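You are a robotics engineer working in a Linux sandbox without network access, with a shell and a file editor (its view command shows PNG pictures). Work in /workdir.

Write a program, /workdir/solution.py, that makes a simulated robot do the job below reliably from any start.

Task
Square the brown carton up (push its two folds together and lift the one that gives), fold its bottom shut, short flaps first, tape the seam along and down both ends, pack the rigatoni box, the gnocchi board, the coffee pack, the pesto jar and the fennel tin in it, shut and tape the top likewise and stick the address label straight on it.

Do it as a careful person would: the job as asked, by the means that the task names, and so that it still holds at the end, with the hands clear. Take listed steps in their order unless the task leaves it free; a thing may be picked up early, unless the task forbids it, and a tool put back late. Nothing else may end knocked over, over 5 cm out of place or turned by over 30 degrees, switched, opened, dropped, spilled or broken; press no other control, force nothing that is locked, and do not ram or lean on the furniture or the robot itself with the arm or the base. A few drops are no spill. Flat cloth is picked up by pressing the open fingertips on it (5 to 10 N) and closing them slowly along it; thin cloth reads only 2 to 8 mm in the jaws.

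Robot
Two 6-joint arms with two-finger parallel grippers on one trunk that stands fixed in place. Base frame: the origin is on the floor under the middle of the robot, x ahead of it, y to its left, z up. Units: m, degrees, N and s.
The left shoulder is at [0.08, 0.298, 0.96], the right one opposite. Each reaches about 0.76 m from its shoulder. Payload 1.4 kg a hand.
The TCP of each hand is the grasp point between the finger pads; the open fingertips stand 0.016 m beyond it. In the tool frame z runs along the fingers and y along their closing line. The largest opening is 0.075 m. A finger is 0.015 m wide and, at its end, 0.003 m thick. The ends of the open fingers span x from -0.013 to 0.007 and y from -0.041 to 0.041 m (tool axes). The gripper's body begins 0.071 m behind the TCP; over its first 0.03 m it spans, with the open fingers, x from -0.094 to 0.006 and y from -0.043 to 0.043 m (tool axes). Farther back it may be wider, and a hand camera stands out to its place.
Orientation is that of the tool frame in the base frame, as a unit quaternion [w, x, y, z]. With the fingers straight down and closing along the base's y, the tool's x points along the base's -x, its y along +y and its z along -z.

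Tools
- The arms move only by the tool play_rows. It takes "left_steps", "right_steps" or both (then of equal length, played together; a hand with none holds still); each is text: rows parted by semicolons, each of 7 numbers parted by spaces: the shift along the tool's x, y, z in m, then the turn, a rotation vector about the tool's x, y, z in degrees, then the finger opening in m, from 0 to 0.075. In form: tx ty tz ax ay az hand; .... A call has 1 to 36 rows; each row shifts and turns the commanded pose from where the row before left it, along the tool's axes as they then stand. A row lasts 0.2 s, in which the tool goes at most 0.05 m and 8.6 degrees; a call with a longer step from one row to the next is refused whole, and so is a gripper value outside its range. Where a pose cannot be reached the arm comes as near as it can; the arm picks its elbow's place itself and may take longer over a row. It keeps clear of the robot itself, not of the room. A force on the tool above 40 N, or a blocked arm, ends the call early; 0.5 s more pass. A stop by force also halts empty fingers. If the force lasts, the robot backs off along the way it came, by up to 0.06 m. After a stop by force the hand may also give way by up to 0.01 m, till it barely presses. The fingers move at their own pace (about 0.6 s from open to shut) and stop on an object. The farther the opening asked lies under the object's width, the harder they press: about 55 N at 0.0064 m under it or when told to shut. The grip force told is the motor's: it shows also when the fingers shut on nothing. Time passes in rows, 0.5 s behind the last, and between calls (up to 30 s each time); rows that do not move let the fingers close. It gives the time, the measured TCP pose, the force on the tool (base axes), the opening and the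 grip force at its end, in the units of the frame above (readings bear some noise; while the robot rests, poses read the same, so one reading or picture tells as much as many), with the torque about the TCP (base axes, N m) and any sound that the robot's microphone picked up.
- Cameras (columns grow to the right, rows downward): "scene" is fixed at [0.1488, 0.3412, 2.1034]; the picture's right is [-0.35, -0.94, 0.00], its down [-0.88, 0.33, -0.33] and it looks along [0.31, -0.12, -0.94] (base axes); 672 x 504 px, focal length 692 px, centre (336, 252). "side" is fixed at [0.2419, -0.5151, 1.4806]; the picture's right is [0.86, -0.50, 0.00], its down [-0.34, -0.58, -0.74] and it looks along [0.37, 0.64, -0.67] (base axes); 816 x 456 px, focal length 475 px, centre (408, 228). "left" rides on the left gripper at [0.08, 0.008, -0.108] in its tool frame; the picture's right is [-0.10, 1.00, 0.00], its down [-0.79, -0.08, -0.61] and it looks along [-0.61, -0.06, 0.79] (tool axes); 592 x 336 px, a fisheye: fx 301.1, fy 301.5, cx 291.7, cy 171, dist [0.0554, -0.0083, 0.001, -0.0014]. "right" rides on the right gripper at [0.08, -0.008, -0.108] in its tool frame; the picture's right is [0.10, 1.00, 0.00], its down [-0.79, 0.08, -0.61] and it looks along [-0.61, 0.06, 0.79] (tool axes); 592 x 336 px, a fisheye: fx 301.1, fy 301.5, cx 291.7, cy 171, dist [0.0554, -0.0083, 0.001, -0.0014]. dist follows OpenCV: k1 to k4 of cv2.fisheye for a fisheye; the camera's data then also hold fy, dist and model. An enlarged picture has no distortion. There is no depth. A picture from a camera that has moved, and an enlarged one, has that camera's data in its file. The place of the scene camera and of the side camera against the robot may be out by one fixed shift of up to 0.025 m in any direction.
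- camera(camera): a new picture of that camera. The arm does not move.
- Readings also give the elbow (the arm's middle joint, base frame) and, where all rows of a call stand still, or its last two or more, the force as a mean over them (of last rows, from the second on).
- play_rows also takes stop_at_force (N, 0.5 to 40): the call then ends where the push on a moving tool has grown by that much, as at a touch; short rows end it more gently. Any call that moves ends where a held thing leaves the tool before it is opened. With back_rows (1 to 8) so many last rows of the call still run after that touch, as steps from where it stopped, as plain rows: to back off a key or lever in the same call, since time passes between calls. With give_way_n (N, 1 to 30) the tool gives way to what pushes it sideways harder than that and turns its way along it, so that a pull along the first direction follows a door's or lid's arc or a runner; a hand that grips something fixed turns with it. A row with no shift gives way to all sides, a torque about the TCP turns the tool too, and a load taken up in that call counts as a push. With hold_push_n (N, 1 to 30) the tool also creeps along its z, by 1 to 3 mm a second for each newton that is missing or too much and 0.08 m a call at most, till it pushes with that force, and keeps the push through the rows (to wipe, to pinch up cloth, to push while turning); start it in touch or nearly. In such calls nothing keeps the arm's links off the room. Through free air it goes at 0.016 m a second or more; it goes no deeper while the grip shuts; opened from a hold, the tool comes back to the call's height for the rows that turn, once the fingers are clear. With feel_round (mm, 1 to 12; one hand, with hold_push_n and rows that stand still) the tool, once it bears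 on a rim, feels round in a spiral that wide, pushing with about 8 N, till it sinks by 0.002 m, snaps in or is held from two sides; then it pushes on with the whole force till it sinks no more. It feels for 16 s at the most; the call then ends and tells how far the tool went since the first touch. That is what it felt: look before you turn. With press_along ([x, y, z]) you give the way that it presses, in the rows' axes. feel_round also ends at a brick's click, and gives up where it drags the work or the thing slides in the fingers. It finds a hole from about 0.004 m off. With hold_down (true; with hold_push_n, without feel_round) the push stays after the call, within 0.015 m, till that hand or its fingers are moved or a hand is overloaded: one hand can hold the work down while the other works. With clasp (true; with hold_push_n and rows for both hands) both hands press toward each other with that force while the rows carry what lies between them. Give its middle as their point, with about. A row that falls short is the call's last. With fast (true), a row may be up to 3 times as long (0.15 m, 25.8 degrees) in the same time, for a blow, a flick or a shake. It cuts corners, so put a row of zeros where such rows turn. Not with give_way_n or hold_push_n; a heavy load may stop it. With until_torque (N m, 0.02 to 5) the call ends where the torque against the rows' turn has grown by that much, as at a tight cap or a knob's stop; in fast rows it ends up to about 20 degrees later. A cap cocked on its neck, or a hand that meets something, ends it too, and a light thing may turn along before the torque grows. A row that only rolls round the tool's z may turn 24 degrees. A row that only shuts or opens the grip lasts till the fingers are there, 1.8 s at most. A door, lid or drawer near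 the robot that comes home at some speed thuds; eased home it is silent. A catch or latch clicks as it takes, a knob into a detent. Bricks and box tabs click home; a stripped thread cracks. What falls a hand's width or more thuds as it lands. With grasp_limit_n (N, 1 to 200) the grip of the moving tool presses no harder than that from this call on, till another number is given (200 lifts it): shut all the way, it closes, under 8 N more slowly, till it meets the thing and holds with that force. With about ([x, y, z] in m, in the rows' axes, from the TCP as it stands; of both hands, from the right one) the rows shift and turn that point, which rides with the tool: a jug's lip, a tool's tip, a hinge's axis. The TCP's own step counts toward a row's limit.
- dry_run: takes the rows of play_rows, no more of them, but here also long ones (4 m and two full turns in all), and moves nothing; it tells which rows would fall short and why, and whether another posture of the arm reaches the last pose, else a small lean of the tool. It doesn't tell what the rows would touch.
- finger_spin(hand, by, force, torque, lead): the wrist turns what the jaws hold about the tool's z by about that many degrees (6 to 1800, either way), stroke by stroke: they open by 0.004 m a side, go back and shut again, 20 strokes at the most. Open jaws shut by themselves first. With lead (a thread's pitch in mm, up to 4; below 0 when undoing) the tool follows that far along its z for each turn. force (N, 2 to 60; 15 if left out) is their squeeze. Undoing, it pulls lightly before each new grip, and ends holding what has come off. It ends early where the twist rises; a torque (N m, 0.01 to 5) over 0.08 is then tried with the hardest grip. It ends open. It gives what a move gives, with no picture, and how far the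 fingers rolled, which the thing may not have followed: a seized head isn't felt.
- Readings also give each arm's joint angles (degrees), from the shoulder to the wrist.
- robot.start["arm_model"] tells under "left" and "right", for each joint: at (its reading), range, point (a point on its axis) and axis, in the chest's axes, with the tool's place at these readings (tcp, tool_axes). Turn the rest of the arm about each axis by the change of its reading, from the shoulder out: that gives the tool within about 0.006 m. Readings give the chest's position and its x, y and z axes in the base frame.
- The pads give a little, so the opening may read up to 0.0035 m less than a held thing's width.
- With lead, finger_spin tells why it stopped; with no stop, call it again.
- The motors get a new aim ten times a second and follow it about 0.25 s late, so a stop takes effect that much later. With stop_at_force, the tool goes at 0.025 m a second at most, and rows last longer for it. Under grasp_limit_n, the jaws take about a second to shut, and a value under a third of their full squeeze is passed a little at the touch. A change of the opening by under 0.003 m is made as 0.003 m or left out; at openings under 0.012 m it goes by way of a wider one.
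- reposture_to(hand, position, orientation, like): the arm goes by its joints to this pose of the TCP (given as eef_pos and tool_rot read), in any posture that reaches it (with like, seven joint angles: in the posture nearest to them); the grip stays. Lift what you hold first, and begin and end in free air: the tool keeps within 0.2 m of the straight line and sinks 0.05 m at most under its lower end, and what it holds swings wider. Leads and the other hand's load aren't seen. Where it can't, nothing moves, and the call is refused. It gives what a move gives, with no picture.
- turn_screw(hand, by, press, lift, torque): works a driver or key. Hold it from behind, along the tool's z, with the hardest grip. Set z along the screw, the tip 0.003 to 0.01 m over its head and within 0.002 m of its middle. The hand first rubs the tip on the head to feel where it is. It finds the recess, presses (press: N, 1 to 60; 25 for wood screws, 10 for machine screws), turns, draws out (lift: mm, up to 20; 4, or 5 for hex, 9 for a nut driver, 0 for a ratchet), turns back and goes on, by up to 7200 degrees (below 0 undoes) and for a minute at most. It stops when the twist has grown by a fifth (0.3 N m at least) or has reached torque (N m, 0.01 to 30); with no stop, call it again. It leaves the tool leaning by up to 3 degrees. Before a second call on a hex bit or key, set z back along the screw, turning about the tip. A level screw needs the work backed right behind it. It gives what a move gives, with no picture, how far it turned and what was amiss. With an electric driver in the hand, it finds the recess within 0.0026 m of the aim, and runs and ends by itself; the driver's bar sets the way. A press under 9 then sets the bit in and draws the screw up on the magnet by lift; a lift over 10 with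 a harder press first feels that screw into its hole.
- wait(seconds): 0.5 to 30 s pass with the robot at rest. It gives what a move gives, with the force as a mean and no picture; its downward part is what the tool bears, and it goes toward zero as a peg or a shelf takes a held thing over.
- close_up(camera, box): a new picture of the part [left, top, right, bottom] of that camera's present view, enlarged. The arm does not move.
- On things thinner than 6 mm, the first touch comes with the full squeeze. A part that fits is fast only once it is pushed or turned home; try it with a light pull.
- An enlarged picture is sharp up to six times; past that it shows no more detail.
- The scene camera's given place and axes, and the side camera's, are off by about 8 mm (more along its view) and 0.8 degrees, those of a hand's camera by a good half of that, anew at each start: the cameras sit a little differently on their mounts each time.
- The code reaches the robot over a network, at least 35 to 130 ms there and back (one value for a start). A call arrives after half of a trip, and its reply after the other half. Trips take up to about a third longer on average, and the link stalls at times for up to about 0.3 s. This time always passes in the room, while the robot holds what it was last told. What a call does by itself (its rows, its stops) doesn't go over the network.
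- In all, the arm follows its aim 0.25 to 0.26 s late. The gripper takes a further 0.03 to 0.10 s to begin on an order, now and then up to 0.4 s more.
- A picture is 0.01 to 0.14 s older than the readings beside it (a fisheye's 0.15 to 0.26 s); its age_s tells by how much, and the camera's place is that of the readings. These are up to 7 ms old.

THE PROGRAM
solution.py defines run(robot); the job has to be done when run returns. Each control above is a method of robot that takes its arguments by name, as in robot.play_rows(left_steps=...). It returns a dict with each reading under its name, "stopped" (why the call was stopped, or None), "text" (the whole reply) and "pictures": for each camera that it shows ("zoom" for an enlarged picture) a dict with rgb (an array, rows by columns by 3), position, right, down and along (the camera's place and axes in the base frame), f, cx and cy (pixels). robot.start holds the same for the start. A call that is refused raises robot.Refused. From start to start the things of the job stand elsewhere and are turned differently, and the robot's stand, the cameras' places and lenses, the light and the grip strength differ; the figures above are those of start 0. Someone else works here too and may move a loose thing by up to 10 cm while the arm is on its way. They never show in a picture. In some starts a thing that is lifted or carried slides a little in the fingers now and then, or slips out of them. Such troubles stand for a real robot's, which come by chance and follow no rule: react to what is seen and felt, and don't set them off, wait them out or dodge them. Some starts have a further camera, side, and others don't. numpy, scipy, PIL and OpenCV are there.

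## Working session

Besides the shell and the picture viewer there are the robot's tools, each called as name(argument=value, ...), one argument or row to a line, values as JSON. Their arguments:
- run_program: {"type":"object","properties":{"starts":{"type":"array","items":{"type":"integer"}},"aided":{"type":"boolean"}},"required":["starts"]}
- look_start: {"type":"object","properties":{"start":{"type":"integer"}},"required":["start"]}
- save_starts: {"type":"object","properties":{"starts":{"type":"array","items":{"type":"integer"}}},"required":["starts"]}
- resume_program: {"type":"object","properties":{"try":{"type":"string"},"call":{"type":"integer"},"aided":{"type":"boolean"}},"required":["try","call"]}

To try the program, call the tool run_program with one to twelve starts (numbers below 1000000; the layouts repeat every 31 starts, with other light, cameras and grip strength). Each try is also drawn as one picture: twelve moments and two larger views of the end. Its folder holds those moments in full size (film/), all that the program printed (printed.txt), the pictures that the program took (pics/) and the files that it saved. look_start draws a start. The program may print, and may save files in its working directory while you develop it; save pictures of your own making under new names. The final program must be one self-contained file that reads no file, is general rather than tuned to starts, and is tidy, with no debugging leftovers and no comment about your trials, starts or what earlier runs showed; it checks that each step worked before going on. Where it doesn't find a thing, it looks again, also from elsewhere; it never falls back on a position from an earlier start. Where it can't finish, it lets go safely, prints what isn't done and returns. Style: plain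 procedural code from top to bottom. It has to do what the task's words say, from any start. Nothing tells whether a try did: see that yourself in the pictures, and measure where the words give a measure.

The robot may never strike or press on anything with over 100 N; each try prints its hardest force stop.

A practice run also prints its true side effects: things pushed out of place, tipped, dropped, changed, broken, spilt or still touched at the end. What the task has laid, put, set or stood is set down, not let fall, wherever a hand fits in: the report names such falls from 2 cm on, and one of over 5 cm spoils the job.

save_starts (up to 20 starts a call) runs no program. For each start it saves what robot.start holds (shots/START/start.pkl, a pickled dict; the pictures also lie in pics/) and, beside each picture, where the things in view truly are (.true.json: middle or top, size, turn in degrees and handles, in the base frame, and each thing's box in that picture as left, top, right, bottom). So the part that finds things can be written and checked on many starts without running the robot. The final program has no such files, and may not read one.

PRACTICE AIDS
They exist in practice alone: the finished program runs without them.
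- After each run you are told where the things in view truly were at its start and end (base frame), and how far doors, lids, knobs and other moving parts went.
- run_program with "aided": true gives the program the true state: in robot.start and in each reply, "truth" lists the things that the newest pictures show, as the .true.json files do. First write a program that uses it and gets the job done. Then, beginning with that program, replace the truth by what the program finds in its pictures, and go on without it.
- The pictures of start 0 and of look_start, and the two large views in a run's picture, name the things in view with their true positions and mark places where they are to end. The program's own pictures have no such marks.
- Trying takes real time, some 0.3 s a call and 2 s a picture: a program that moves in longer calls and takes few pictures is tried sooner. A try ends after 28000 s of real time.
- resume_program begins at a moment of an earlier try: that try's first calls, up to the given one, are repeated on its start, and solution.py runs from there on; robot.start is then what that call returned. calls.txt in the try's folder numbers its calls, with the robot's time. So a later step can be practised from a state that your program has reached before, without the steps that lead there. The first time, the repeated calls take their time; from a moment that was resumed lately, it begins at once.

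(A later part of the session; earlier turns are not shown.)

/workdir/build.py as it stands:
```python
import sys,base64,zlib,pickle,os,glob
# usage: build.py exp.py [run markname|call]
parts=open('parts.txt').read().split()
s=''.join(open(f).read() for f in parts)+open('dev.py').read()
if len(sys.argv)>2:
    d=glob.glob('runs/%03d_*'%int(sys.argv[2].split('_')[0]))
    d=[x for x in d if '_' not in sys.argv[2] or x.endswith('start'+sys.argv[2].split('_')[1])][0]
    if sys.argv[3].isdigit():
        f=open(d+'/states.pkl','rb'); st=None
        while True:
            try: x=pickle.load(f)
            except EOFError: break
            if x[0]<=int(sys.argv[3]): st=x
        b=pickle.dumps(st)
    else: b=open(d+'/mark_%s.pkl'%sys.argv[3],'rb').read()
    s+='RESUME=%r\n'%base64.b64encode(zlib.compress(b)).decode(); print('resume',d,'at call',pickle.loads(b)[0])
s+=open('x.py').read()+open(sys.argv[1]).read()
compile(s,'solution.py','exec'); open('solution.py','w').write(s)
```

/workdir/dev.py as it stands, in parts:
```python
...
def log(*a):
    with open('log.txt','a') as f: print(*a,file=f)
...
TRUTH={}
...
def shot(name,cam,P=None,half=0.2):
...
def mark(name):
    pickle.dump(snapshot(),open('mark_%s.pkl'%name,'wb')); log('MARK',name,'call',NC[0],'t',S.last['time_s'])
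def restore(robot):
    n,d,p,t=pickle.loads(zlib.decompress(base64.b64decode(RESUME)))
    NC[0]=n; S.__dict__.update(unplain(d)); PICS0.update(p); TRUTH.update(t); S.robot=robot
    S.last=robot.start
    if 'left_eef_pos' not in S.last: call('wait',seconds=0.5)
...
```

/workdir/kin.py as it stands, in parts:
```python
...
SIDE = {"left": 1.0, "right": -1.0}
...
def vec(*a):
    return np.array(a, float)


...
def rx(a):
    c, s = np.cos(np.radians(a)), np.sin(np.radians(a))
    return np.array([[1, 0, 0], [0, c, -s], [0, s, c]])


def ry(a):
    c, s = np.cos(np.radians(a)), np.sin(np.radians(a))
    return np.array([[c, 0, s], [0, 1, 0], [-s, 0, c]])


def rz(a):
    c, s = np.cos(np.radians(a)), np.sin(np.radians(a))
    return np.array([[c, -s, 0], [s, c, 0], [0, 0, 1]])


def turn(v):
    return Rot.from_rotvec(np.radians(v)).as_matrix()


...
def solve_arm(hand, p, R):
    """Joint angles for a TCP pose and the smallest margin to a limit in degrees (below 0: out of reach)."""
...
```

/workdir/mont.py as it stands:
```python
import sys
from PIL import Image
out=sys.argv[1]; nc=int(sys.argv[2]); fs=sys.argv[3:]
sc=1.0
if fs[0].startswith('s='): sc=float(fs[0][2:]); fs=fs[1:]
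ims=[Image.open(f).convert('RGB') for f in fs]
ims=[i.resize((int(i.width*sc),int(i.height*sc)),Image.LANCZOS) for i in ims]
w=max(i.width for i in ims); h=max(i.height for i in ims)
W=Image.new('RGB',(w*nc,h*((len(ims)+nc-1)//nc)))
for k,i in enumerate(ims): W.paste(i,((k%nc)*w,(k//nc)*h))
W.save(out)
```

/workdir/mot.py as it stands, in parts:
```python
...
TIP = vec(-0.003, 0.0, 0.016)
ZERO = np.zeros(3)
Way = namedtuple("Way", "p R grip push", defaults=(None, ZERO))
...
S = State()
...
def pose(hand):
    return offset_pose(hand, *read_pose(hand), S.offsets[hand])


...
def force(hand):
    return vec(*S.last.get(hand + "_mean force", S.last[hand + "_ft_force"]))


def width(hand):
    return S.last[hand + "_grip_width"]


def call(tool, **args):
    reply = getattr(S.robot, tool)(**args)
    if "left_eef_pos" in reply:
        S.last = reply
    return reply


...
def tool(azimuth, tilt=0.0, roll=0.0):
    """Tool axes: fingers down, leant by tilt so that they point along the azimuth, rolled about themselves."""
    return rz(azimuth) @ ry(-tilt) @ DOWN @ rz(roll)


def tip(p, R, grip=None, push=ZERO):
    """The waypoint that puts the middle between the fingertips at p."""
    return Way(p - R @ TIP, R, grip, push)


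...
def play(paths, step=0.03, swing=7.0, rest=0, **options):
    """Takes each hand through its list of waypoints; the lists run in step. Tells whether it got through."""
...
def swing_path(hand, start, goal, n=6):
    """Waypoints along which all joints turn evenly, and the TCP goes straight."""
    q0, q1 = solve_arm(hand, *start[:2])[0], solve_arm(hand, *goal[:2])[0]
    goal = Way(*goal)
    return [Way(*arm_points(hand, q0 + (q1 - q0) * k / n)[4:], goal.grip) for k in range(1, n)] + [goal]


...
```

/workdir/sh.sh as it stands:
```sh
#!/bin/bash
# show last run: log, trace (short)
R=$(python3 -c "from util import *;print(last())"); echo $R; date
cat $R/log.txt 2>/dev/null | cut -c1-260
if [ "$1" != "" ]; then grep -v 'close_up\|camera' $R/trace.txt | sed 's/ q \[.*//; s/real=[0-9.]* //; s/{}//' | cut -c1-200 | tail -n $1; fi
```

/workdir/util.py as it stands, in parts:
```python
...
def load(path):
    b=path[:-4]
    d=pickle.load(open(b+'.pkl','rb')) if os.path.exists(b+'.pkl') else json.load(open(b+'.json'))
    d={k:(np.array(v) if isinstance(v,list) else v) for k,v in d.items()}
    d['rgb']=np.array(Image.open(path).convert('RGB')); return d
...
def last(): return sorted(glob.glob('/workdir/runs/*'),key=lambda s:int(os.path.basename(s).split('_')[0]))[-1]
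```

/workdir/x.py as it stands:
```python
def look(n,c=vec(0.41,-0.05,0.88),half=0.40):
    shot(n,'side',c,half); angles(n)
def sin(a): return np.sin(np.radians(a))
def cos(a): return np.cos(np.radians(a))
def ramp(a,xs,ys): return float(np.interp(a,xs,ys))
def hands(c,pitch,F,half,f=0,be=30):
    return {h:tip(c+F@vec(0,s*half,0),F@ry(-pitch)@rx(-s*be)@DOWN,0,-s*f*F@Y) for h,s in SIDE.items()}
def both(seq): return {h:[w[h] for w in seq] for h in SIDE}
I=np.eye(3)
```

```bash
cd /workdir; ./sh.sh 30; R=runs/028_start9; python3 mont.py v/m.png 3 s=0.65 $R/a0.png $R/b90.png $R/c90.png $R/b120.png $R/b150.png $R/c150.png
```

```text
/workdir/runs/028_start9
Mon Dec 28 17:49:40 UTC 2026
a0 bbf=0.0 btf=0.0 bw=93.7 fbf=0.6 ftf=0.1 lbf=0.0 ltf=0.0 lw=86.3 rbf=1.4 rtf=-0.0 rw=86.3 {'centre': [0.331, -0.036, 0.881], 'yaw': -89.0, 'tilt': 90}
MARK pre call 24 t 45.4
b90 bbf=-4.2 btf=0.0 bw=93.2 fbf=-3.9 ftf=0.1 lbf=74.5 ltf=0.0 lw=86.8 rbf=75.2 rtf=-0.0 rw=86.8 {'centre': [0.334, -0.041, 0.881], 'yaw': -85.0, 'tilt': 90}
[-3.8 10.6 16.3] [ 0.7 -6.9 16.6]
c90 bbf=-1.4 btf=0.0 bw=93.5 fbf=-1.5 ftf=0.1 lbf=37.8 ltf=0.0 lw=86.5 rbf=38.2 rtf=-0.0 rw=86.5 {'centre': [0.336, -0.041, 0.881], 'yaw': -85.0, 'tilt': 90}
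MARK c90 call 28 t 50.8
b120 bbf=-1.5 btf=0.0 bw=92.2 fbf=-1.4 ftf=0.1 lbf=116.1 ltf=0.0 lw=87.8 rbf=116.3 rtf=-0.0 rw=87.8 {'centre': [0.335, -0.042, 0.881], 'yaw': -86.0, 'tilt': 90}
[-1.9  0.8  5.7] [0.3 1.  5. ]
c120 bbf=-1.5 btf=0.0 bw=92.3 fbf=-1.4 ftf=0.1 lbf=61.8 ltf=0.0 lw=87.7 rbf=61.8 rtf=-0.0 rw=87.7 {'centre': [0.335, -0.042, 0.881], 'yaw': -86.0, 'tilt': 90}
MARK c120 call 32 t 56.8
b135 bbf=-1.5 btf=0.0 bw=92.3 fbf=-1.4 ftf=0.1 lbf=130.1 ltf=0.0 lw=87.7 rbf=128.0 rtf=-0.0 rw=87.7 {'centre': [0.335, -0.042, 0.881], 'yaw': -86.0, 'tilt': 90}
[ 4.4 -4.6  3. ] [-6.6  0.9  2.2]
c135 bbf=-1.5 btf=0.0 bw=92.3 fbf=-1.4 ftf=0.1 lbf=69.5 ltf=0.0 lw=87.7 rbf=68.9 rtf=-0.0 rw=87.7 {'centre': [0.335, -0.042, 0.881], 'yaw': -86.0, 'tilt': 90}
MARK c135 call 36 t 63.1
b150 bbf=-1.5 btf=0.0 bw=92.3 fbf=-1.4 ftf=0.1 lbf=142.1 ltf=0.0 lw=87.7 rbf=142.9 rtf=-0.0 rw=87.7 {'centre': [0.335, -0.042, 0.881], 'yaw': -86.0, 'tilt': 90}
[ 2.3 -4.3  2.2] [4.  4.2 2.8]
c150 bbf=-1.4 btf=0.0 bw=92.3 fbf=-1.4 ftf=0.1 lbf=77.2 ltf=0.0 lw=87.7 rbf=77.3 rtf=-0.0 rw=87.7 {'centre': [0.335, -0.041, 0.881], 'yaw': -86.0, 'tilt': 90}
MARK c150 call 40 t 69.8
23 play_rows t=45.4 
    l cmd [0.4143 0.1155 0.995 ] err [-1.2 -0.4  0.3] rot [-0.4  0.2 -0.2] F [-4.8  1.6 -2.3] M [-0.03, 0.05, -0.03] w 0.0599
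    r cmd [ 0.4197 -0.1935  0.995 ] err [-1.6  0.9  1.2] rot [0.1 0.2 0.5] F [-0.6  0.3 -0.5] M [0.02, 0.0, 0.01] w 0.0603
25 play_rows t=48.2 
    l cmd [0.4156 0.0422 0.9491] err [-5.8 16.6  6.1] rot [3.3 0.7 0.7] F [-3.8 10.6 16.3] M [0.07, 0.35, -0.24] w 0.0599
    r cmd [ 0.4184 -0.1202  0.9491] err [ -4.  -11.8   7.2] rot [-2.4  0.2 -0.3] F [ 0.7 -6.9 16.6] M [-0.15, 0.56, 0.25] w 0.0603
27 play_rows t=50.8 
    l cmd [0.4146 0.1005 0.995 ] err [ 0.5  1.2 -0.9] rot [0.5 0.2 0.3] F [ 4.1 -2.   1.4] M [0.04, -0.03, 0.04] w 0.0599
    r cmd [ 0.4194 -0.1785  0.995 ] err [ 1.1  0.8 -1.7] rot [-0.2  0.2  0. ] F [ 1.1 -0.7 -1.4] M [-0.01, 0.0, -0.05] w 0.0603
29 play_rows t=53.8 
    l cmd [0.4156 0.044  0.9246] err [ 0.6 -4.7  3.7] rot [-1.4 -0.4 -0.2] F [-1.9  0.8  5.7] M [0.06, 0.02, 0.0] w 0.0599
    r cmd [ 0.4184 -0.122   0.9246] err [-0.8  4.1  3.9] rot [ 1.1 -0.5  0.1] F [0.3 1.  5. ] M [-0.08, 0.13, 0.0] w 0.0603
31 play_rows t=56.8 
    l cmd [0.4146 0.1005 0.995 ] err [ 2.3  1.6 -2.1] rot [0.5 0.3 0.4] F [ 4.9 -1.2  1.4] M [0.03, -0.02, 0.02] w 0.0599
    r cmd [ 0.4194 -0.1785  0.995 ] err [ 1.2 -0.5 -2.4] rot [-0.2  0.1 -0.1] F [ 0.8  0.8 -1.3] M [-0.07, -0.06, -0.05] w 0.0603
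33 play_rows t=59.9 
    l cmd [0.4154 0.0505 0.9138] err [ 2.2 -7.8  1.3] rot [-1.7 -0.3  0.2] F [ 4.4 -4.6  3. ] M [0.03, 0.1, 0.12] w 0.0599
    r cmd [ 0.4186 -0.1285  0.9138] err [-0.6  6.5  4.1] rot [ 1.8 -0.2  0.2] F [-6.6  0.9  2.2] M [0.03, 0.03, -0.09] w 0.0603
35 play_rows t=63.1 
    l cmd [0.4146 0.1005 0.995 ] err [ 0.9  1.2 -2.3] rot [0.2 0.  0.2] F [ 0.1 -0.9 -0.4] M [0.01, -0.05, 0.1] w 0.0599
    r cmd [ 0.4194 -0.1785  0.995 ] err [ 0.1 -1.5 -1.5] rot [-0.4 -0.1 -0.1] F [5.6 0.5 2.8] M [-0.04, -0.02, -0.01] w 0.0603
37 play_rows t=66.5 
    l cmd [0.4153 0.0597 0.9052] err [ 1.2 -8.6  1.4] rot [-2.3  0.1  0. ] F [ 2.3 -4.3  2.2] M [-0.03, 0.05, 0.11] w 0.0599
    r cmd [ 0.4187 -0.1377  0.9052] err [-0.4  7.8  0.8] rot [ 2.  -0.2 -0. ] F [4.  4.2 2.8] M [-0.03, 0.08, -0.1] w 0.0603
39 play_rows t=69.8 
    l cmd [0.4146 0.1005 0.995 ] err [ 1.3  0.9 -0.9] rot [0.4 0.1 0.4] F [ 5.4 -1.1  0.9] M [0.02, -0.01, 0.05] w 0.0599
    r cmd [ 0.4194 -0.1785  0.995 ] err [ 1.6 -1.3  0.9] rot [-0.4 -0.1 -0.1] F [ 1.8  0.2 -0.7] M [-0.07, -0.03, -0.03] w 0.0603
```

View /workdir/v/m.png

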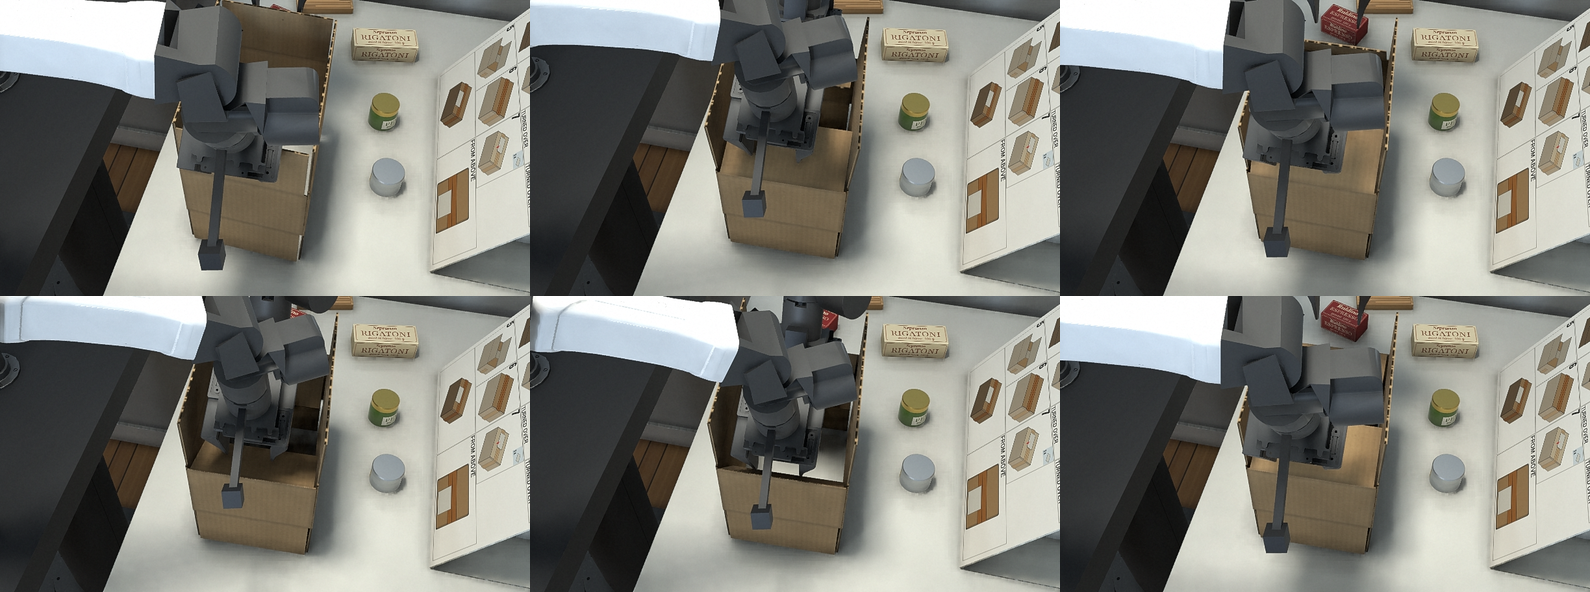

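```bash
cd /workdir; cat > t.py <<'EOF'
from util import *
def grasp(rev,tilt,f=-0.205,side=0):
    # tool pose in gun frame
    R=rx(side)@(tool(180,-tilt) if rev else tool(0,tilt)); return vec(f,0.036,-0.003),R
def at(g,o,az,al):
    m=rz(az)@X; f=-(np.cos(np.radians(al))*m+np.sin(np.radians(al))*Z); u=rz(az)@Y
    Rg=np.array([f,np.cross(u,f),u]).T
    return o+Rg@g[0],Rg@g[1]
print('pickup')
for O in ((0.589,-0.493),(0.68,-0.47),(0.58,-0.40),(0.62,-0.58)):
  for yaw in (10,30,45):
    G=rz(yaw); roll=vec(*O,0.769)+rz(10)@vec(-0.106,0.06,0); o=roll-G@vec(-0.106,0.06,0)
    print(O,yaw,[(t,int(solve_arm('right',o+G@grasp(1,t)[0],G@grasp(1,t)[1])[0][5])) for t in (-20,0,20,35)])
res=[]
for rev in (0,1):
  for tilt in (-15,0,15,30,45):
    g=grasp(rev,tilt,-0.195)
    for az in range(0,360,15):
      for cx,cy in ((0.41,-0.05),(0.47,-0.05),(0.41,-0.12),(0.47,-0.12)):
        m=rz(az)@X; ms=[]
        for top in (0.94,0.854):
            c=vec(cx,cy,top); mm=99
            for s,dz,al in ((-0.135,-0.04,95),(-0.135,0.012,95),(0,0.012,70),(0.135,0.012,40),(0.135,-0.04,40),(0.14,-0.04,60)):
                mm=min(mm,solve_arm('right',*at(g,c+s*m+dz*Z,az,al))[1])
            ms.append(round(mm))
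        res.append((min(ms),ms,rev,tilt,az,cx,cy))
for rev in (0,1):
    for r in sorted([r for r in res if r[2]==rev],reverse=True)[:14]: print(r)
EOF
python3 t.py
```

```text
pickup
(0.589, -0.493) 10 [(-20, 142), (0, 134), (20, 128), (35, 126)]
(0.589, -0.493) 30 [(-20, 120), (0, 111), (20, 104), (35, 99)]
(0.589, -0.493) 45 [(-20, 104), (0, 95), (20, 88), (35, 82)]
(0.68, -0.47) 10 [(-20, 150), (0, 144), (20, 141), (35, 141)]
(0.68, -0.47) 30 [(-20, 128), (0, 120), (20, 115), (35, 114)]
(0.68, -0.47) 45 [(-20, 112), (0, 104), (20, 98), (35, 95)]
(0.58, -0.4) 10 [(-20, 154), (0, 148), (20, 143), (35, 141)]
(0.58, -0.4) 30 [(-20, 132), (0, 122), (20, 115), (35, 111)]
(0.58, -0.4) 45 [(-20, 115), (0, 106), (20, 98), (35, 92)]
(0.62, -0.58) 10 [(-20, 134), (0, 126), (20, 122), (35, 121)]
(0.62, -0.58) 30 [(-20, 113), (0, 105), (20, 99), (35, 95)]
(0.62, -0.58) 45 [(-20, 97), (0, 90), (20, 83), (35, 78)]
(-23, [-23, -23], 0, 15, 165, 0.41, -0.12)
(-28, [-28, -21], 0, 30, 165, 0.41, -0.12)
(-28, [-28, -28], 0, 15, 165, 0.47, -0.05)
(-29, [-29, -19], 0, 15, 165, 0.47, -0.12)
(-29, [-29, -29], 0, 30, 165, 0.41, -0.05)
(-29, [-29, -29], 0, 15, 165, 0.41, -0.05)
(-31, [-31, -31], 0, 30, 150, 0.47, -0.12)
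(-33, [-33, -33], 0, 15, 150, 0.41, -0.12)
(-34, [-34, -34], 0, 15, 150, 0.47, -0.12)
(-35, [-35, -35], 0, 30, 150, 0.47, -0.05)
(-36, [-36, -15], 0, 15, 180, 0.41, -0.05)
(-38, [-38, -38], 0, 30, 150, 0.41, -0.12)
(-42, [-42, -42], 0, 30, 150, 0.41, -0.05)
(-43, [-43, -43], 0, 30, 135, 0.47, -0.12)
(44, [44, 44], 1, 15, 135, 0.47, -0.05)
(35, [36, 35], 1, 15, 135, 0.47, -0.12)
(35, [35, 35], 1, 15, 135, 0.41, -0.05)
(35, [35, 35], 1, 15, 120, 0.47, -0.12)
(32, [32, 32], 1, 15, 120, 0.47, -0.05)
(31, [44, 31], 1, 0, 120, 0.47, -0.05)
(31, [36, 31], 1, 0, 105, 0.47, -0.12)
(31, [35, 31], 1, 15, 135, 0.41, -0.12)
(31, [33, 31], 1, 0, 105, 0.47, -0.05)
(29, [36, 29], 1, 0, 120, 0.41, -0.05)
(29, [33, 29], 1, 15, 150, 0.41, -0.05)
(28, [28, 28], 1, 30, 135, 0.41, -0.05)
(27, [27, 28], 1, 30, 135, 0.41, -0.12)
(27, [27, 27], 1, 30, 120, 0.47, -0.12)
```

```bash
cd /workdir; cat >> t.py <<'EOF'
print()
for tilt in (0,15,30):
  g=grasp(1,tilt,-0.195)
  for az in (90,105,120):
    m=rz(az)@X
    for top in (0.94,0.854):
        c=vec(0.42,-0.04,top)
        print(tilt,az,top,[int(solve_arm('right',*at(g,c+s*m+dz*Z,az,al))[1]) for s,dz,al in ((-0.135,-0.04,120),(-0.135,-0.04,95),(-0.135,0.012,95),(0,0.012,110),(0,0.012,70),(0.135,0.012,120),(0.135,0.012,40),(0.135,-0.04,40),(0.14,-0.04,60),(0.18,-0.04,120))],solve_arm('right',*at(g,c,az,95))[0].round())
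EOF
python3 t.py | tail -18
```

```text
0 90 0.94 [18, 28, 40, 39, 30, 36, -7, 6, 19, 32] [ 46. -13. 126. -23. 136.   5.]
0 90 0.854 [6, 13, 22, 24, 30, 32, 13, 17, 19, 21] [ 46.  -5. 141. -46. 136.   5.]
0 105 0.94 [33, 35, 46, 41, 48, 43, 27, 27, 31, 40] [ 37. -16. 128. -23. 112.   5.]
0 105 0.854 [15, 22, 29, 26, 44, 30, 27, 27, 31, 18] [ 37.  -8. 144. -45. 112.   5.]
0 120 0.94 [43, 47, 56, 47, 53, 41, 37, 37, 43, 34] [ 28. -14. 127. -23.  88.   5.]
0 120 0.854 [23, 31, 42, 33, 37, 28, 37, 30, 33, 16] [ 28.  -6. 142. -46.  88.   5.]
15 90 0.94 [32, 44, 56, 54, 29, 50, -95, -75, -21, 45] [ 43. -11. 109.  11. 130.  18.]
15 90 0.854 [17, 26, 36, 36, 29, 43, -65, -52, 12, 44] [ 43.  -9. 128.  -9. 130.  18.]
15 105 0.94 [48, 51, 63, 56, 45, 54, -9, 11, 26, 49] [ 35. -12. 112.   6. 108.  10.]
15 105 0.854 [35, 35, 44, 39, 45, 39, 17, 17, 26, 37] [ 35. -10. 130. -14. 108.  10.]
15 120 0.94 [40, 60, 60, 63, 63, 54, 26, 26, 37, 45] [ 27. -10. 111.   5.  86.   4.]
15 120 0.854 [40, 48, 56, 46, 52, 39, 26, 26, 37, 33] [ 27.  -8. 128. -15.  86.   4.]
30 90 0.94 [48, 61, 51, 60, 16, 66, -197, -177, -100, 61] [ 39.  -2.  90.  38. 121.  26.]
30 90 0.854 [31, 42, 53, 49, 34, 53, -165, -151, -63, 52] [ 39.  -5. 112.  18. 121.  26.]
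30 105 0.94 [48, 65, 53, 61, 41, 69, -106, -83, -26, 62] [ 33.  -4.  92.  32. 103.  13.]
30 105 0.854 [48, 51, 61, 54, 45, 51, -70, -54, 14, 47] [ 33.  -5. 113.  13. 103.  13.]
30 120 0.94 [38, 61, 49, 59, 51, 70, -13, 12, 36, 60] [27. -1. 90. 31. 85.  3.]
30 120 0.854 [38, 63, 63, 63, 60, 54, 21, 21, 36, 46] [ 27.  -3. 111.  12.  85.   3.]
```

```bash
cd /workdir; cat > t.py <<'EOF'
from util import *
exec(open('x.py').read())
for cx in (0.40,0.47):
 for yw in (0,15):
  F=rz(yw)
  for top in (0.9365,0.851):
   for pitch in (0,10,20):
    out=[]
    for h,k in (('left',-1),('right',1),('left',1),('right',-1)):
        s=SIDE[h]; ms=[]
        for a,off in ((0,0.02),(45,0),(90,0)):
            r=0.06 if a<90 else 0.05
            w=tip(vec(cx,-0.04,top)+F@vec(k*(0.0865-r*sin(a)+(0.006+off)*cos(a)),s*0.015,r*cos(a)+0.003*sin(a)),F@ry(-pitch)@tool(-90*s,45))
            ms.append(solve_arm(h,w.p,w.R)[1])
        out.append('%s%+d %4d'%(h[0],k,min(ms)))
    print(cx,yw,top,pitch,out)
EOF
python3 t.py
```

```text
0.4 0 0.9365 0 ['l-1   46', 'r+1    7', 'l+1   -9', 'r-1   39']
0.4 0 0.9365 10 ['l-1   56', 'r+1   29', 'l+1   23', 'r-1   48']
0.4 0 0.9365 20 ['l-1   56', 'r+1   45', 'l+1   47', 'r-1   47']
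0.4 0 0.851 0 ['l-1   53', 'r+1   31', 'l+1   27', 'r-1   45']
0.4 0 0.851 10 ['l-1   47', 'r+1   48', 'l+1   51', 'r-1   38']
0.4 0 0.851 20 ['l-1   41', 'r+1   51', 'l+1   58', 'r-1   31']
0.4 15 0.9365 0 ['l-1   57', 'r+1  -36', 'l+1   34', 'r-1   20']
0.4 15 0.9365 10 ['l-1   61', 'r+1    0', 'l+1   47', 'r-1   31']
0.4 15 0.9365 20 ['l-1   56', 'r+1   28', 'l+1   58', 'r-1   39']
0.4 15 0.851 0 ['l-1   53', 'r+1   -3', 'l+1   54', 'r-1   38']
0.4 15 0.851 10 ['l-1   50', 'r+1   28', 'l+1   62', 'r-1   39']
0.4 15 0.851 20 ['l-1   46', 'r+1   35', 'l+1   56', 'r-1   36']
0.47 0 0.9365 0 ['l-1   37', 'r+1  -52', 'l+1  -68', 'r-1   31']
0.47 0 0.9365 10 ['l-1   49', 'r+1  -16', 'l+1  -33', 'r-1   45']
0.47 0 0.9365 20 ['l-1   61', 'r+1   20', 'l+1    1', 'r-1   55']
0.47 0 0.851 0 ['l-1   50', 'r+1  -18', 'l+1  -34', 'r-1   46']
0.47 0 0.851 10 ['l-1   56', 'r+1   19', 'l+1    0', 'r-1   50']
0.47 0 0.851 20 ['l-1   52', 'r+1   48', 'l+1   35', 'r-1   43']
0.47 15 0.9365 0 ['l-1   51', 'r+1  -98', 'l+1  -19', 'r-1    9']
0.47 15 0.9365 10 ['l-1   59', 'r+1  -60', 'l+1    8', 'r-1   25']
0.47 15 0.9365 20 ['l-1   66', 'r+1  -20', 'l+1   38', 'r-1   33']
0.47 15 0.851 0 ['l-1   60', 'r+1  -65', 'l+1   15', 'r-1   28']
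0.47 15 0.851 10 ['l-1   60', 'r+1  -26', 'l+1   45', 'r-1   33']
0.47 15 0.851 20 ['l-1   55', 'r+1   13', 'l+1   66', 'r-1   33']
```

```bash
cd /workdir; cat >> x.py <<'EOF'
def gun():
    g=TRUTH.get('red tape gun',{}); log('gun',{k:g.get(k) for k in('centre','yaw','tilt')},'w',width('right'),'F',force('right'),'M',S.last['right_moment'],'FL',force('left'),[k for k in TRUTH if 'tape' in k])
GP=vec(-0.2,0.036,-0.003); GR=tool(180,-20)
Gt=GR.T; Ot=-GR.T@GP
def at(o,az,al,push=ZERO,lean=0):
    m=rz(az)@X; f=-(cos(al)*m+sin(al)*Z); u=rz(az)@Y
    Rg=turn(lean*m)@np.array([f,np.cross(u,f),u]).T; Rt=Rg@Gt.T
    return Way(o-Rt@Ot,Rt,None,push)
def roller():
    p,Rt=pose('right'); return p+Rt@Ot
EOF
cat > e14.py <<'EOF'
def run(robot):
    restore(robot); S.point={'left':TIP,'right':TIP}
    F=rz(4); c=vec(0.422,-0.038,0.9365)
    def long(a,off=0.0):
        r=ramp(a,[45,90],[0.06,0.052])
        return {h:tip(c+F@vec(-s*(0.0865-r*sin(a)+(0.006+off)*cos(a)),s*0.015,r*cos(a)+0.004*sin(a)),F@ry(-15*(s<0))@tool(-90*s,45),0) for h,s in SIDE.items()}
    a=long(0,0.02)
    play(both([{h:w._replace(p=w.p+F@vec(0,SIDE[h]*0.15,0.02)) for h,w in a.items()},a]),rest=1); look('a0')
    play(both([long(a) for a in range(0,91,15)]),step=0.012,rest=2); look('a1'); log(force('left'),force('right'))
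    b=long(90)
    play(both([long(60),long(35),{h:w._replace(p=w.p+F@vec(0,SIDE[h]*0.1,0.08)) for h,w in long(35).items()}]),rest=1); look('a2')
    mark('long')
    roll=vec(0.589,-0.493,0.769)+rz(10)@vec(-0.106,0.06,0)
    def G(yaw,toolyaw,up=0,grip=None): return Way(roll+rz(yaw)@(GP-vec(-0.106,0.06,0))+up*Z,rz(toolyaw)@GR,grip)
    hold=tip(c+F@vec(0,0.085,0.09),F@tool(-90,35),0.075)
    play({'right':swing_path('right',S.cmd['right'],G(10,25,0.2,0.07))+[G(10,25,0.05),G(10,25)],'left':[hold]},rest=1)
    look('g0',vec(0.4,-0.45,0.8),0.25); gun()
    play({'right':[G(20,28,0,0.05),G(30,30,0,0.035),G(30,30,0,0.0)]},step=0.008,rest=4)
    look('g1',vec(0.4,-0.45,0.8),0.25); gun()
    S.load['right']=(4.5,Ot+Gt@vec(-0.12,0.045,0)); S.point['right']=Ot
    play({'right':[G(30,30,0.05)]},step=0.012)
    play({'right':[G(30,30,0.22)]})
    look('g2',vec(0.4,-0.45,0.9),0.3); gun(); mark('held')
    o=c+F@vec(0,-0.175,-0.04)
    play({'right':swing_path('right',S.cmd['right'],at(o+F@vec(0,-0.08,0.05),94,100))+[at(o,94,100)],'left':[hold]*5+[tip(c+F@vec(0,0.085,0.004),F@tool(-90,35))]+[tip(c+F@vec(0,0.085,0.002),F@tool(-90,35),None,-8*Z)]},step=0.02,swing=5,rest=2)
    look('h0'); gun(); shot('h0s','scene',c,0.3); mark('ready')
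EOF
python3 build.py e14.py 28 c150
```

```text
resume runs/028_start9 at call 40
```

resume_program(
  try="028_start9",
  call=40,
  aided=true,
)

```text
start 9: the program ran to its end; ended at 109 s after 18 calls; force stops 1, the hardest at 42 N; side effects: pp carton front bottom is still touched; pp gun is still touched; picture: runs/029_start9/film.png
truly, at the start (base frame, m): brown carton middle [0.41, -0.045, 0.742], turned -90.0 degrees; rigatoni box middle [0.591, 0.324, 0.761], turned 10.0 degrees; brown carton inside top [0.36, -0.045, 0.828], turned -90.0 degrees; gnocchi board middle [0.455, 0.44, 0.748], turned 12.0 degrees; coffee pack middle [0.386, 0.341, 0.76], turned -20.0 degrees; pesto jar middle [0.605, 0.144, 0.766], turned 67.0 degrees; fennel tin middle [0.623, 0.008, 0.76], turned -145.0 degrees; address label middle [0.635, -0.3, 0.815], turned -90.0 degrees; red tape gun middle [0.439, -0.466, 0.769], turned 10.0 degrees; brown carton right bottom flap middle [0.315, -0.25, 0.745], turned to -0.0 degrees (shut 90.0, open 0.0); brown carton back bottom flap middle [0.311, -0.215, 0.752], turned to 0.0 degrees (shut 90.0, open 0.0); brown carton left bottom flap middle [0.315, -0.01, 0.749], turned to 0.0 degrees (shut 90.0, open 0.0); brown carton right wall middle [0.41, -0.25, 0.745], turned to 2.0 degrees (shut 90.0, open 0.0); brown carton left wall middle [0.41, -0.01, 0.749], turned to 2.0 degrees (shut 90.0, open 0.0); brown carton back wall middle [0.41, -0.215, 0.752], turned to 178.0 degrees (shut 90.0, open 0.0); brown carton front bottom flap middle [0.311, -0.045, 0.742], turned to 0.0 degrees (shut 90.0, open 0.0)
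truly, at the end (base frame, m): brown carton middle [0.394, 0.017, 0.885], turned -135.0 degrees; rigatoni box middle [0.591, 0.324, 0.761], turned 10.0 degrees; brown carton inside top [0.457, -0.043, 0.935], turned -135.0 degrees; gnocchi board middle [0.455, 0.44, 0.748], turned 12.0 degrees; coffee pack middle [0.386, 0.341, 0.76], turned -20.0 degrees; pesto jar middle [0.605, 0.144, 0.766], turned 67.0 degrees; fennel tin middle [0.623, 0.008, 0.76], turned -145.0 degrees; address label middle [0.635, -0.3, 0.815], turned -90.0 degrees; brown carton front bottom flap middle [0.396, 0.019, 0.984], turned to -0.0 degrees (shut 90.0, open 0.0); brown carton left bottom flap middle [0.51, 0.013, 0.944], turned to 76.9 degrees (shut 90.0, open 0.0); red tape gun middle [0.416, -0.284, 1.001], turned 146.0 degrees; brown carton left wall middle [0.539, 0.04, 0.881], turned to 87.8 degrees (shut 90.0, open 0.0); brown carton right bottom flap middle [0.399, -0.103, 0.949], turned to 76.8 degrees (shut 90.0, open 0.0); brown carton back bottom flap middle [0.514, -0.107, 0.984], turned to 0.5 degrees (shut 90.0, open 0.0); brown carton front top flap middle [0.387, 0.018, 0.786], turned to -7.8 degrees (shut 90.0, open 0.0); brown carton back wall middle [0.512, -0.11, 0.885], turned to 92.2 degrees (shut 90.0, open 0.0)
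truly, parts that move: brown carton right bottom flap turns from 90 (shut) to 0 (open) degrees: -0 at the start, -0 to 142.9 on the way, 76.8 at the end; brown carton back bottom flap turns from 90 (shut) to 0 (open) degrees: 0 at the start, -4.2 to 1.7 on the way, 0.5 at the end; brown carton left bottom flap turns from 90 (shut) to 0 (open) degrees: 0 at the start, 0 to 142.1 on the way, 76.9 at the end; brown carton right wall turns from 90 (shut) to 0 (open) degrees: 2 at the start, 2 to 89.7 on the way, 88 at the end; brown carton left wall turns from 90 (shut) to 0 (open) degrees: 2 at the start, 2 to 89.7 on the way, 87.8 at the end; brown carton back wall turns from 90 (shut) to 0 (open) degrees: 178 at the start, 90.3 to 178 on the way, 92.2 at the end; brown carton front bottom flap turns from 90 (shut) to 0 (open) degrees: 0 at the start, -3.9 to 7.8 on the way, -0 at the end; brown carton left top flap turns from 90 (shut) to 0 (open) degrees: 0 at the start, 0 to 0 on the way, 0 at the end
```

```bash
cd /workdir; ./sh.sh 30; R=runs/029_start9; python3 mont.py v/m.png 3 s=0.65 $R/a?.png $R/g?.png $R/h0.png $R/h0s.png
```

```text
/workdir/runs/029_start9
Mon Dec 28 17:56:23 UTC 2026
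a0 bbf=-0.7 btf=0.0 bw=92.3 fbf=-1.4 ftf=0.7 lbf=77.2 ltf=0.0 lw=87.7 rbf=77.2 rtf=-0.0 rw=87.7 {'centre': [0.335, -0.041, 0.881], 'yaw': -86.0, 'tilt': 90}
a1 bbf=1.7 btf=0.0 bw=90.3 fbf=7.8 ftf=-2.6 lbf=77.2 ltf=0.0 lw=89.7 rbf=77.3 rtf=-0.0 rw=89.7 {'centre': [0.359, -0.042, 0.881], 'yaw': -92.0, 'tilt': 90}
[-1.9  0.4  6.2] [ 0.  -1.3  1.9]
a2 bbf=1.2 btf=0.0 bw=92.1 fbf=1.2 ftf=-0.2 lbf=77.0 ltf=0.0 lw=87.9 rbf=76.9 rtf=-0.0 rw=87.9 {'centre': [0.362, 0.04, 0.881], 'yaw': -142.0, 'tilt': 90}
MARK long call 46 t 79.7
g0 bbf=1.2 btf=0.0 bw=92.0 fbf=1.6 ftf=-0.2 lbf=77.0 ltf=0.0 lw=88.0 rbf=76.9 rtf=-0.0 rw=88.0 {'centre': [0.363, 0.039, 0.881], 'yaw': -142.0, 'tilt': 90}
gun {'centre': [0.439, -0.466, 0.769], 'yaw': 10.0, 'tilt': 0} w 0.0699 F [-2.2  2.7  1.6] M [0.04, -0.01, 0.01] FL [-2.9  2.3  0.1] ['red tape gun']
g1 bbf=1.2 btf=0.0 bw=92.0 fbf=1.7 ftf=-0.2 lbf=77.0 ltf=0.0 lw=88.0 rbf=76.9 rtf=-0.0 rw=88.0 {'centre': [0.363, 0.039, 0.881], 'yaw': -142.0, 'tilt': 90}
gun {'centre': [0.433, -0.463, 0.77], 'yaw': 32.0, 'tilt': 2} w 0.0218 F [-2.02  3.6   1.77] M [-0.24, 0.09, -0.04] FL [-2.97  1.78  0.83] ['red tape gun']
g2 bbf=1.2 btf=0.0 bw=92.0 fbf=1.8 ftf=-0.2 lbf=77.0 ltf=0.0 lw=88.0 rbf=76.9 rtf=-0.0 rw=88.0 {'centre': [0.363, 0.039, 0.881], 'yaw': -142.0, 'tilt': 90}
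gun {'centre': [0.451, -0.464, 0.989], 'yaw': 31.0, 'tilt': 2} w 0.0218 F [-1.   2.4 -6.8] M [-0.32, 0.27, -0.03] FL [-1.4  2.5  1.1] ['red tape gun']
MARK held call 54 t 97.8
h0 bbf=0.6 btf=0.0 bw=92.2 fbf=-0.0 ftf=-7.8 lbf=76.9 ltf=0.0 lw=87.8 rbf=76.8 rtf=-0.0 rw=88.0 {'centre': [0.394, 0.017, 0.885], 'yaw': -135.0, 'tilt': 90}
gun {'centre': [0.416, -0.284, 1.001], 'yaw': 146.0, 'tilt': 78} w 0.0218 F [ 4.   -0.13 -1.12] M [0.0, 0.02, 0.03] FL [-2.15  0.58 20.83] ['red tape gun']
MARK ready call 58 t 108.0
41 play_rows t=73.0 
    l cmd [ 0.3078 -0.0175  1.0057] err [-0.7  0.9 -2.1] rot [ 0.   0.2 -0.2] F [-3.   2.9 -1.1] M [0.03, 0.09, -0.01] w 0.0000
    r cmd [ 0.5338 -0.0587  1.0054] err [-0.9  1.3  1.9] rot [ 0.  -0.2  0.2] F [-5.9 -1.  -2.1] M [0.01, -0.01, 0.02] w 0.0000
43 play_rows t=76.6 
    l cmd [ 0.3856 -0.012   0.9497] err [-38.3 -12.2  49.5] rot [-6.7  9.  -2.5] F [-1.9  0.4  6.2] M [0.19, -0.07, 0.08] w 0.0000
    r cmd [ 0.456  -0.0641  0.9494] err [79.7  1.8 74.7] rot [  1.8 -24.8  -1.8] F [ 0.  -1.3  1.9] M [-0.13, -0.05, -0.06] w 0.0000
    !! stopped in row 13 (left hand): the force on the tool passed its limit at 42 N (the readings are from after the stop); the commanded pose is now the measured one ['stopped in row 13 (left hand):
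45 play_rows t=79.7 
    l cmd [0.3562 0.0861 1.0771] err [ 4.8  1.2 -6.9] rot [ 2.1 -1.   1. ] F [-1.  -0.5 -2.4] M [0.03, -0.05, 0.04] w 0.0000
    r cmd [ 0.4854 -0.1623  1.0768] err [-9.7 -0.9 -9.1] rot [-0.9  5.7  0.4] F [-6.5 -0.7 -4. ] M [-0.01, 0.0, -0.05] w 0.0000
47 play_rows t=88.0 
    l cmd [0.4153 0.0584 1.0379] err [ 1.4  3.2 -0.4] rot [ 1.4 -0.7  1. ] F [-4.6  3.3  1.9] M [-0.04, 0.02, -0.07] w 0.0751
    r cmd [ 0.3858 -0.4923  0.966 ] err [-16.3  -1.6   4.5] rot [-0.4  5.4  1.3] F [ 3.1 -2.5  1. ] M [0.02, 0.01, 0.08] w 0.0699
48 play_rows t=90.2 
    l cmd [0.4153 0.0584 1.0379] err [ 1.4  3.2 -0.4] rot [ 1.4 -0.7  1. ] F [-2.9  2.3  0.1] M [0.0, 0.09, -0.01] w 0.0751
    r cmd [ 0.3858 -0.4923  0.766 ] err [-36.3  -3.6   7.6] rot [-0.6  5.6  0.6] F [-2.2  2.7  1.6] M [0.04, -0.01, 0.01] w 0.0699
50 play_rows t=94.0 
    r cmd [ 0.4048 -0.5201  0.766 ] err [-37.1  -6.2   4.3] rot [-1.2  5.6  0.7] F [-2.02  3.6   1.77] M [-0.24, 0.09, -0.04] w 0.0218
52 play_rows t=95.9 
    r cmd [ 0.4048 -0.5201  0.816 ] err [-31.3  -4.5   3.3] rot [-0.7  5.7  0.9] F [-1.7  1.1 -4.9] M [-0.37, 0.33, 0.02] w 0.0218
53 play_rows t=97.8 
    r cmd [ 0.4048 -0.5201  0.986 ] err [-14.6  -3.1   4.4] rot [-0.7  5.6  0.8] F [-1.   2.4 -6.8] M [-0.32, 0.27, -0.03] w 0.0218
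55 play_rows t=106.0 
    l cmd [0.4153 0.0584 0.9519] err [23.  -3.5 15.2] rot [-1.1 -7.4 -0.9] F [-0.9  0.2 17.1] M [0.78, -0.47, -0.06] w 0.0751
    r cmd [ 0.4477 -0.3622  1.1372] err [-3.7  0.9 -5. ] rot [0.  6.6 0.4] F [ 3.9 -2.2  0.1] M [0.03, -0.02, -0.04] w 0.0218
56 play_rows t=108.0 
    l cmd [0.4153 0.0584 0.9499] err [29.5  3.2 10. ] rot [ 1.1 -9.1 -0.1] F [-2.15  0.58 20.83] M [0.82, -0.52, 0.0] w 0.0751
    r cmd [ 0.4421 -0.2824  1.0872] err [-10.7   0.8  -5. ] rot [-0.4  6.6  1.1] F [ 4.   -0.13 -1.12] M [0.0, 0.02, 0.03] w 0.0218
```

View /workdir/v/m.png

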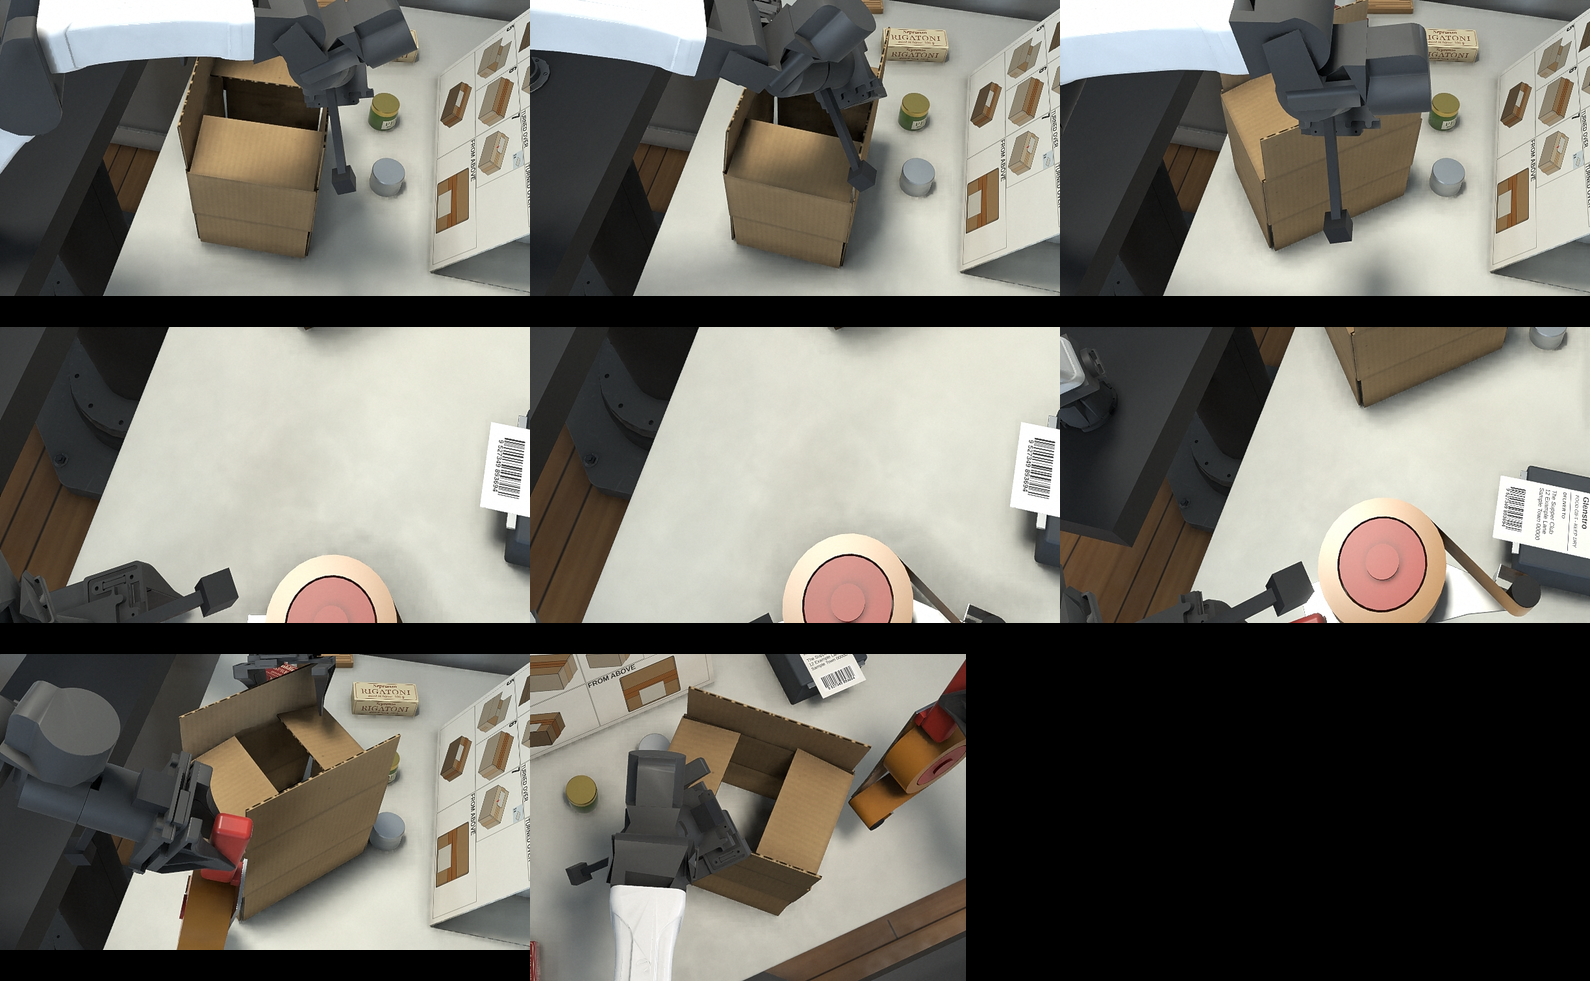

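```bash
cd /workdir; cat > e15.py <<'EOF'
def run(robot):
    restore(robot)
    F=rz(4); c=vec(0.422,-0.038,0.933)
    def short(a,r=0.05,off=0.0):
        tl=ramp(a,[60,120,150],[32,20,5])
        return {h:tip(c+F@vec(0,s*(0.1215-r*sin(a)+(0.007+off)*cos(a)),r*cos(a)+(0.003+off)*sin(a)),F@tool(-90*s,tl),0.06) for h,s in SIDE.items()}
    home={h:[S.cmd[h]._replace(p=S.cmd[h].p+vec(-0.1,s*0.25,0.0))] for h,s in SIDE.items()}
    play(home)
    shot('s0','scene',c,0.16); shot('s1','scene',c+F@vec(0.085,-0.08,0),0.07); shot('s2','side',c+F@vec(0.085,0.08,0),0.07); shot('s3','side',c+F@vec(0.085,-0.1,0.0),0.07)
    play(both([short(0,0.05,0.03)]+[short(a) for a in range(45,146,20)]),step=0.02,rest=1); look('b1')
    call('wait',seconds=20)
    play(both([short(a) for a in range(140,39,-20)]),step=0.025,rest=1); look('c1')
    call('wait',seconds=10); look('c1b')
    for top in (160,175):
        play(both([short(a) for a in range(60,top+1,10)]+[short(top)]),step=0.012,rest=1); look('b%d'%top)
        log(force('left'),force('right'))
        play(both([short(a) for a in range(top,39,-20)]),step=0.025,rest=1); look('c%d'%top); mark('c%d'%top)
EOF
python3 build.py e15.py 28 c150
```

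```text
resume runs/028_start9 at call 40
```

resume_program(
  try="028_start9",
  call=40,
  aided=true,
)

```text
start 9: the program ran to its end; ended at 125 s after 20 calls; force stops 0; side effects: none; picture: runs/030_start9/film.png
truly, at the start (base frame, m): brown carton middle [0.41, -0.045, 0.742], turned -90.0 degrees; rigatoni box middle [0.591, 0.324, 0.761], turned 10.0 degrees; brown carton inside top [0.36, -0.045, 0.828], turned -90.0 degrees; gnocchi board middle [0.455, 0.44, 0.748], turned 12.0 degrees; coffee pack middle [0.386, 0.341, 0.76], turned -20.0 degrees; pesto jar middle [0.605, 0.144, 0.766], turned 67.0 degrees; fennel tin middle [0.623, 0.008, 0.76], turned -145.0 degrees; address label middle [0.635, -0.3, 0.815], turned -90.0 degrees; red tape gun middle [0.439, -0.466, 0.769], turned 10.0 degrees; brown carton right bottom flap middle [0.315, -0.25, 0.745], turned to -0.0 degrees (shut 90.0, open 0.0); brown carton back bottom flap middle [0.311, -0.215, 0.752], turned to 0.0 degrees (shut 90.0, open 0.0); brown carton left bottom flap middle [0.315, -0.01, 0.749], turned to 0.0 degrees (shut 90.0, open 0.0); brown carton right wall middle [0.41, -0.25, 0.745], turned to 2.0 degrees (shut 90.0, open 0.0); brown carton left wall middle [0.41, -0.01, 0.749], turned to 2.0 degrees (shut 90.0, open 0.0); brown carton back wall middle [0.41, -0.215, 0.752], turned to 178.0 degrees (shut 90.0, open 0.0); brown carton front bottom flap middle [0.311, -0.045, 0.742], turned to 0.0 degrees (shut 90.0, open 0.0)
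truly, at the end (base frame, m): brown carton middle [0.335, -0.043, 0.881], turned -85.0 degrees; rigatoni box middle [0.591, 0.324, 0.761], turned 10.0 degrees; brown carton inside top [0.422, -0.036, 0.931], turned -85.0 degrees; gnocchi board middle [0.455, 0.44, 0.748], turned 12.0 degrees; coffee pack middle [0.386, 0.341, 0.76], turned -20.0 degrees; pesto jar middle [0.605, 0.144, 0.766], turned 67.0 degrees; fennel tin middle [0.623, 0.008, 0.76], turned -145.0 degrees; address label middle [0.635, -0.3, 0.815], turned -90.0 degrees; brown carton left bottom flap middle [0.415, 0.04, 0.935], turned to 87.9 degrees (shut 90.0, open 0.0); brown carton right bottom flap middle [0.43, -0.116, 0.932], turned to 92.0 degrees (shut 90.0, open 0.0); brown carton left wall middle [0.412, 0.083, 0.881], turned to 88.4 degrees (shut 90.0, open 0.0); brown carton right wall middle [0.432, -0.16, 0.881], turned to 88.4 degrees (shut 90.0, open 0.0); brown carton back bottom flap middle [0.51, -0.033, 0.98], turned to -1.4 degrees (shut 90.0, open 0.0); brown carton front bottom flap middle [0.334, -0.043, 0.98], turned to -1.4 degrees (shut 90.0, open 0.0); brown carton back wall middle [0.509, -0.033, 0.881], turned to 91.6 degrees (shut 90.0, open 0.0); brown carton left top flap middle [0.412, 0.083, 0.787], turned to 0.0 degrees (shut 90.0, open 0.0)
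truly, parts that move: brown carton right bottom flap turns from 90 (shut) to 0 (open) degrees: -0 at the start, -0 to 153.6 on the way, 92 at the end; brown carton back bottom flap turns from 90 (shut) to 0 (open) degrees: 0 at the start, -1.4 to 0 on the way, -1.4 at the end; brown carton left bottom flap turns from 90 (shut) to 0 (open) degrees: 0 at the start, 0 to 146.7 on the way, 87.9 at the end; brown carton right wall turns from 90 (shut) to 0 (open) degrees: 2 at the start, 2 to 88.4 on the way, 88.4 at the end; brown carton left wall turns from 90 (shut) to 0 (open) degrees: 2 at the start, 2 to 88.4 on the way, 88.4 at the end; brown carton back wall turns from 90 (shut) to 0 (open) degrees: 178 at the start, 91.6 to 178 on the way, 91.6 at the end; brown carton front bottom flap turns from 90 (shut) to 0 (open) degrees: 0 at the start, -1.4 to 0 on the way, -1.4 at the end; brown carton left top flap turns from 90 (shut) to 0 (open) degrees: 0 at the start, 0 to 0 on the way, 0 at the end
```

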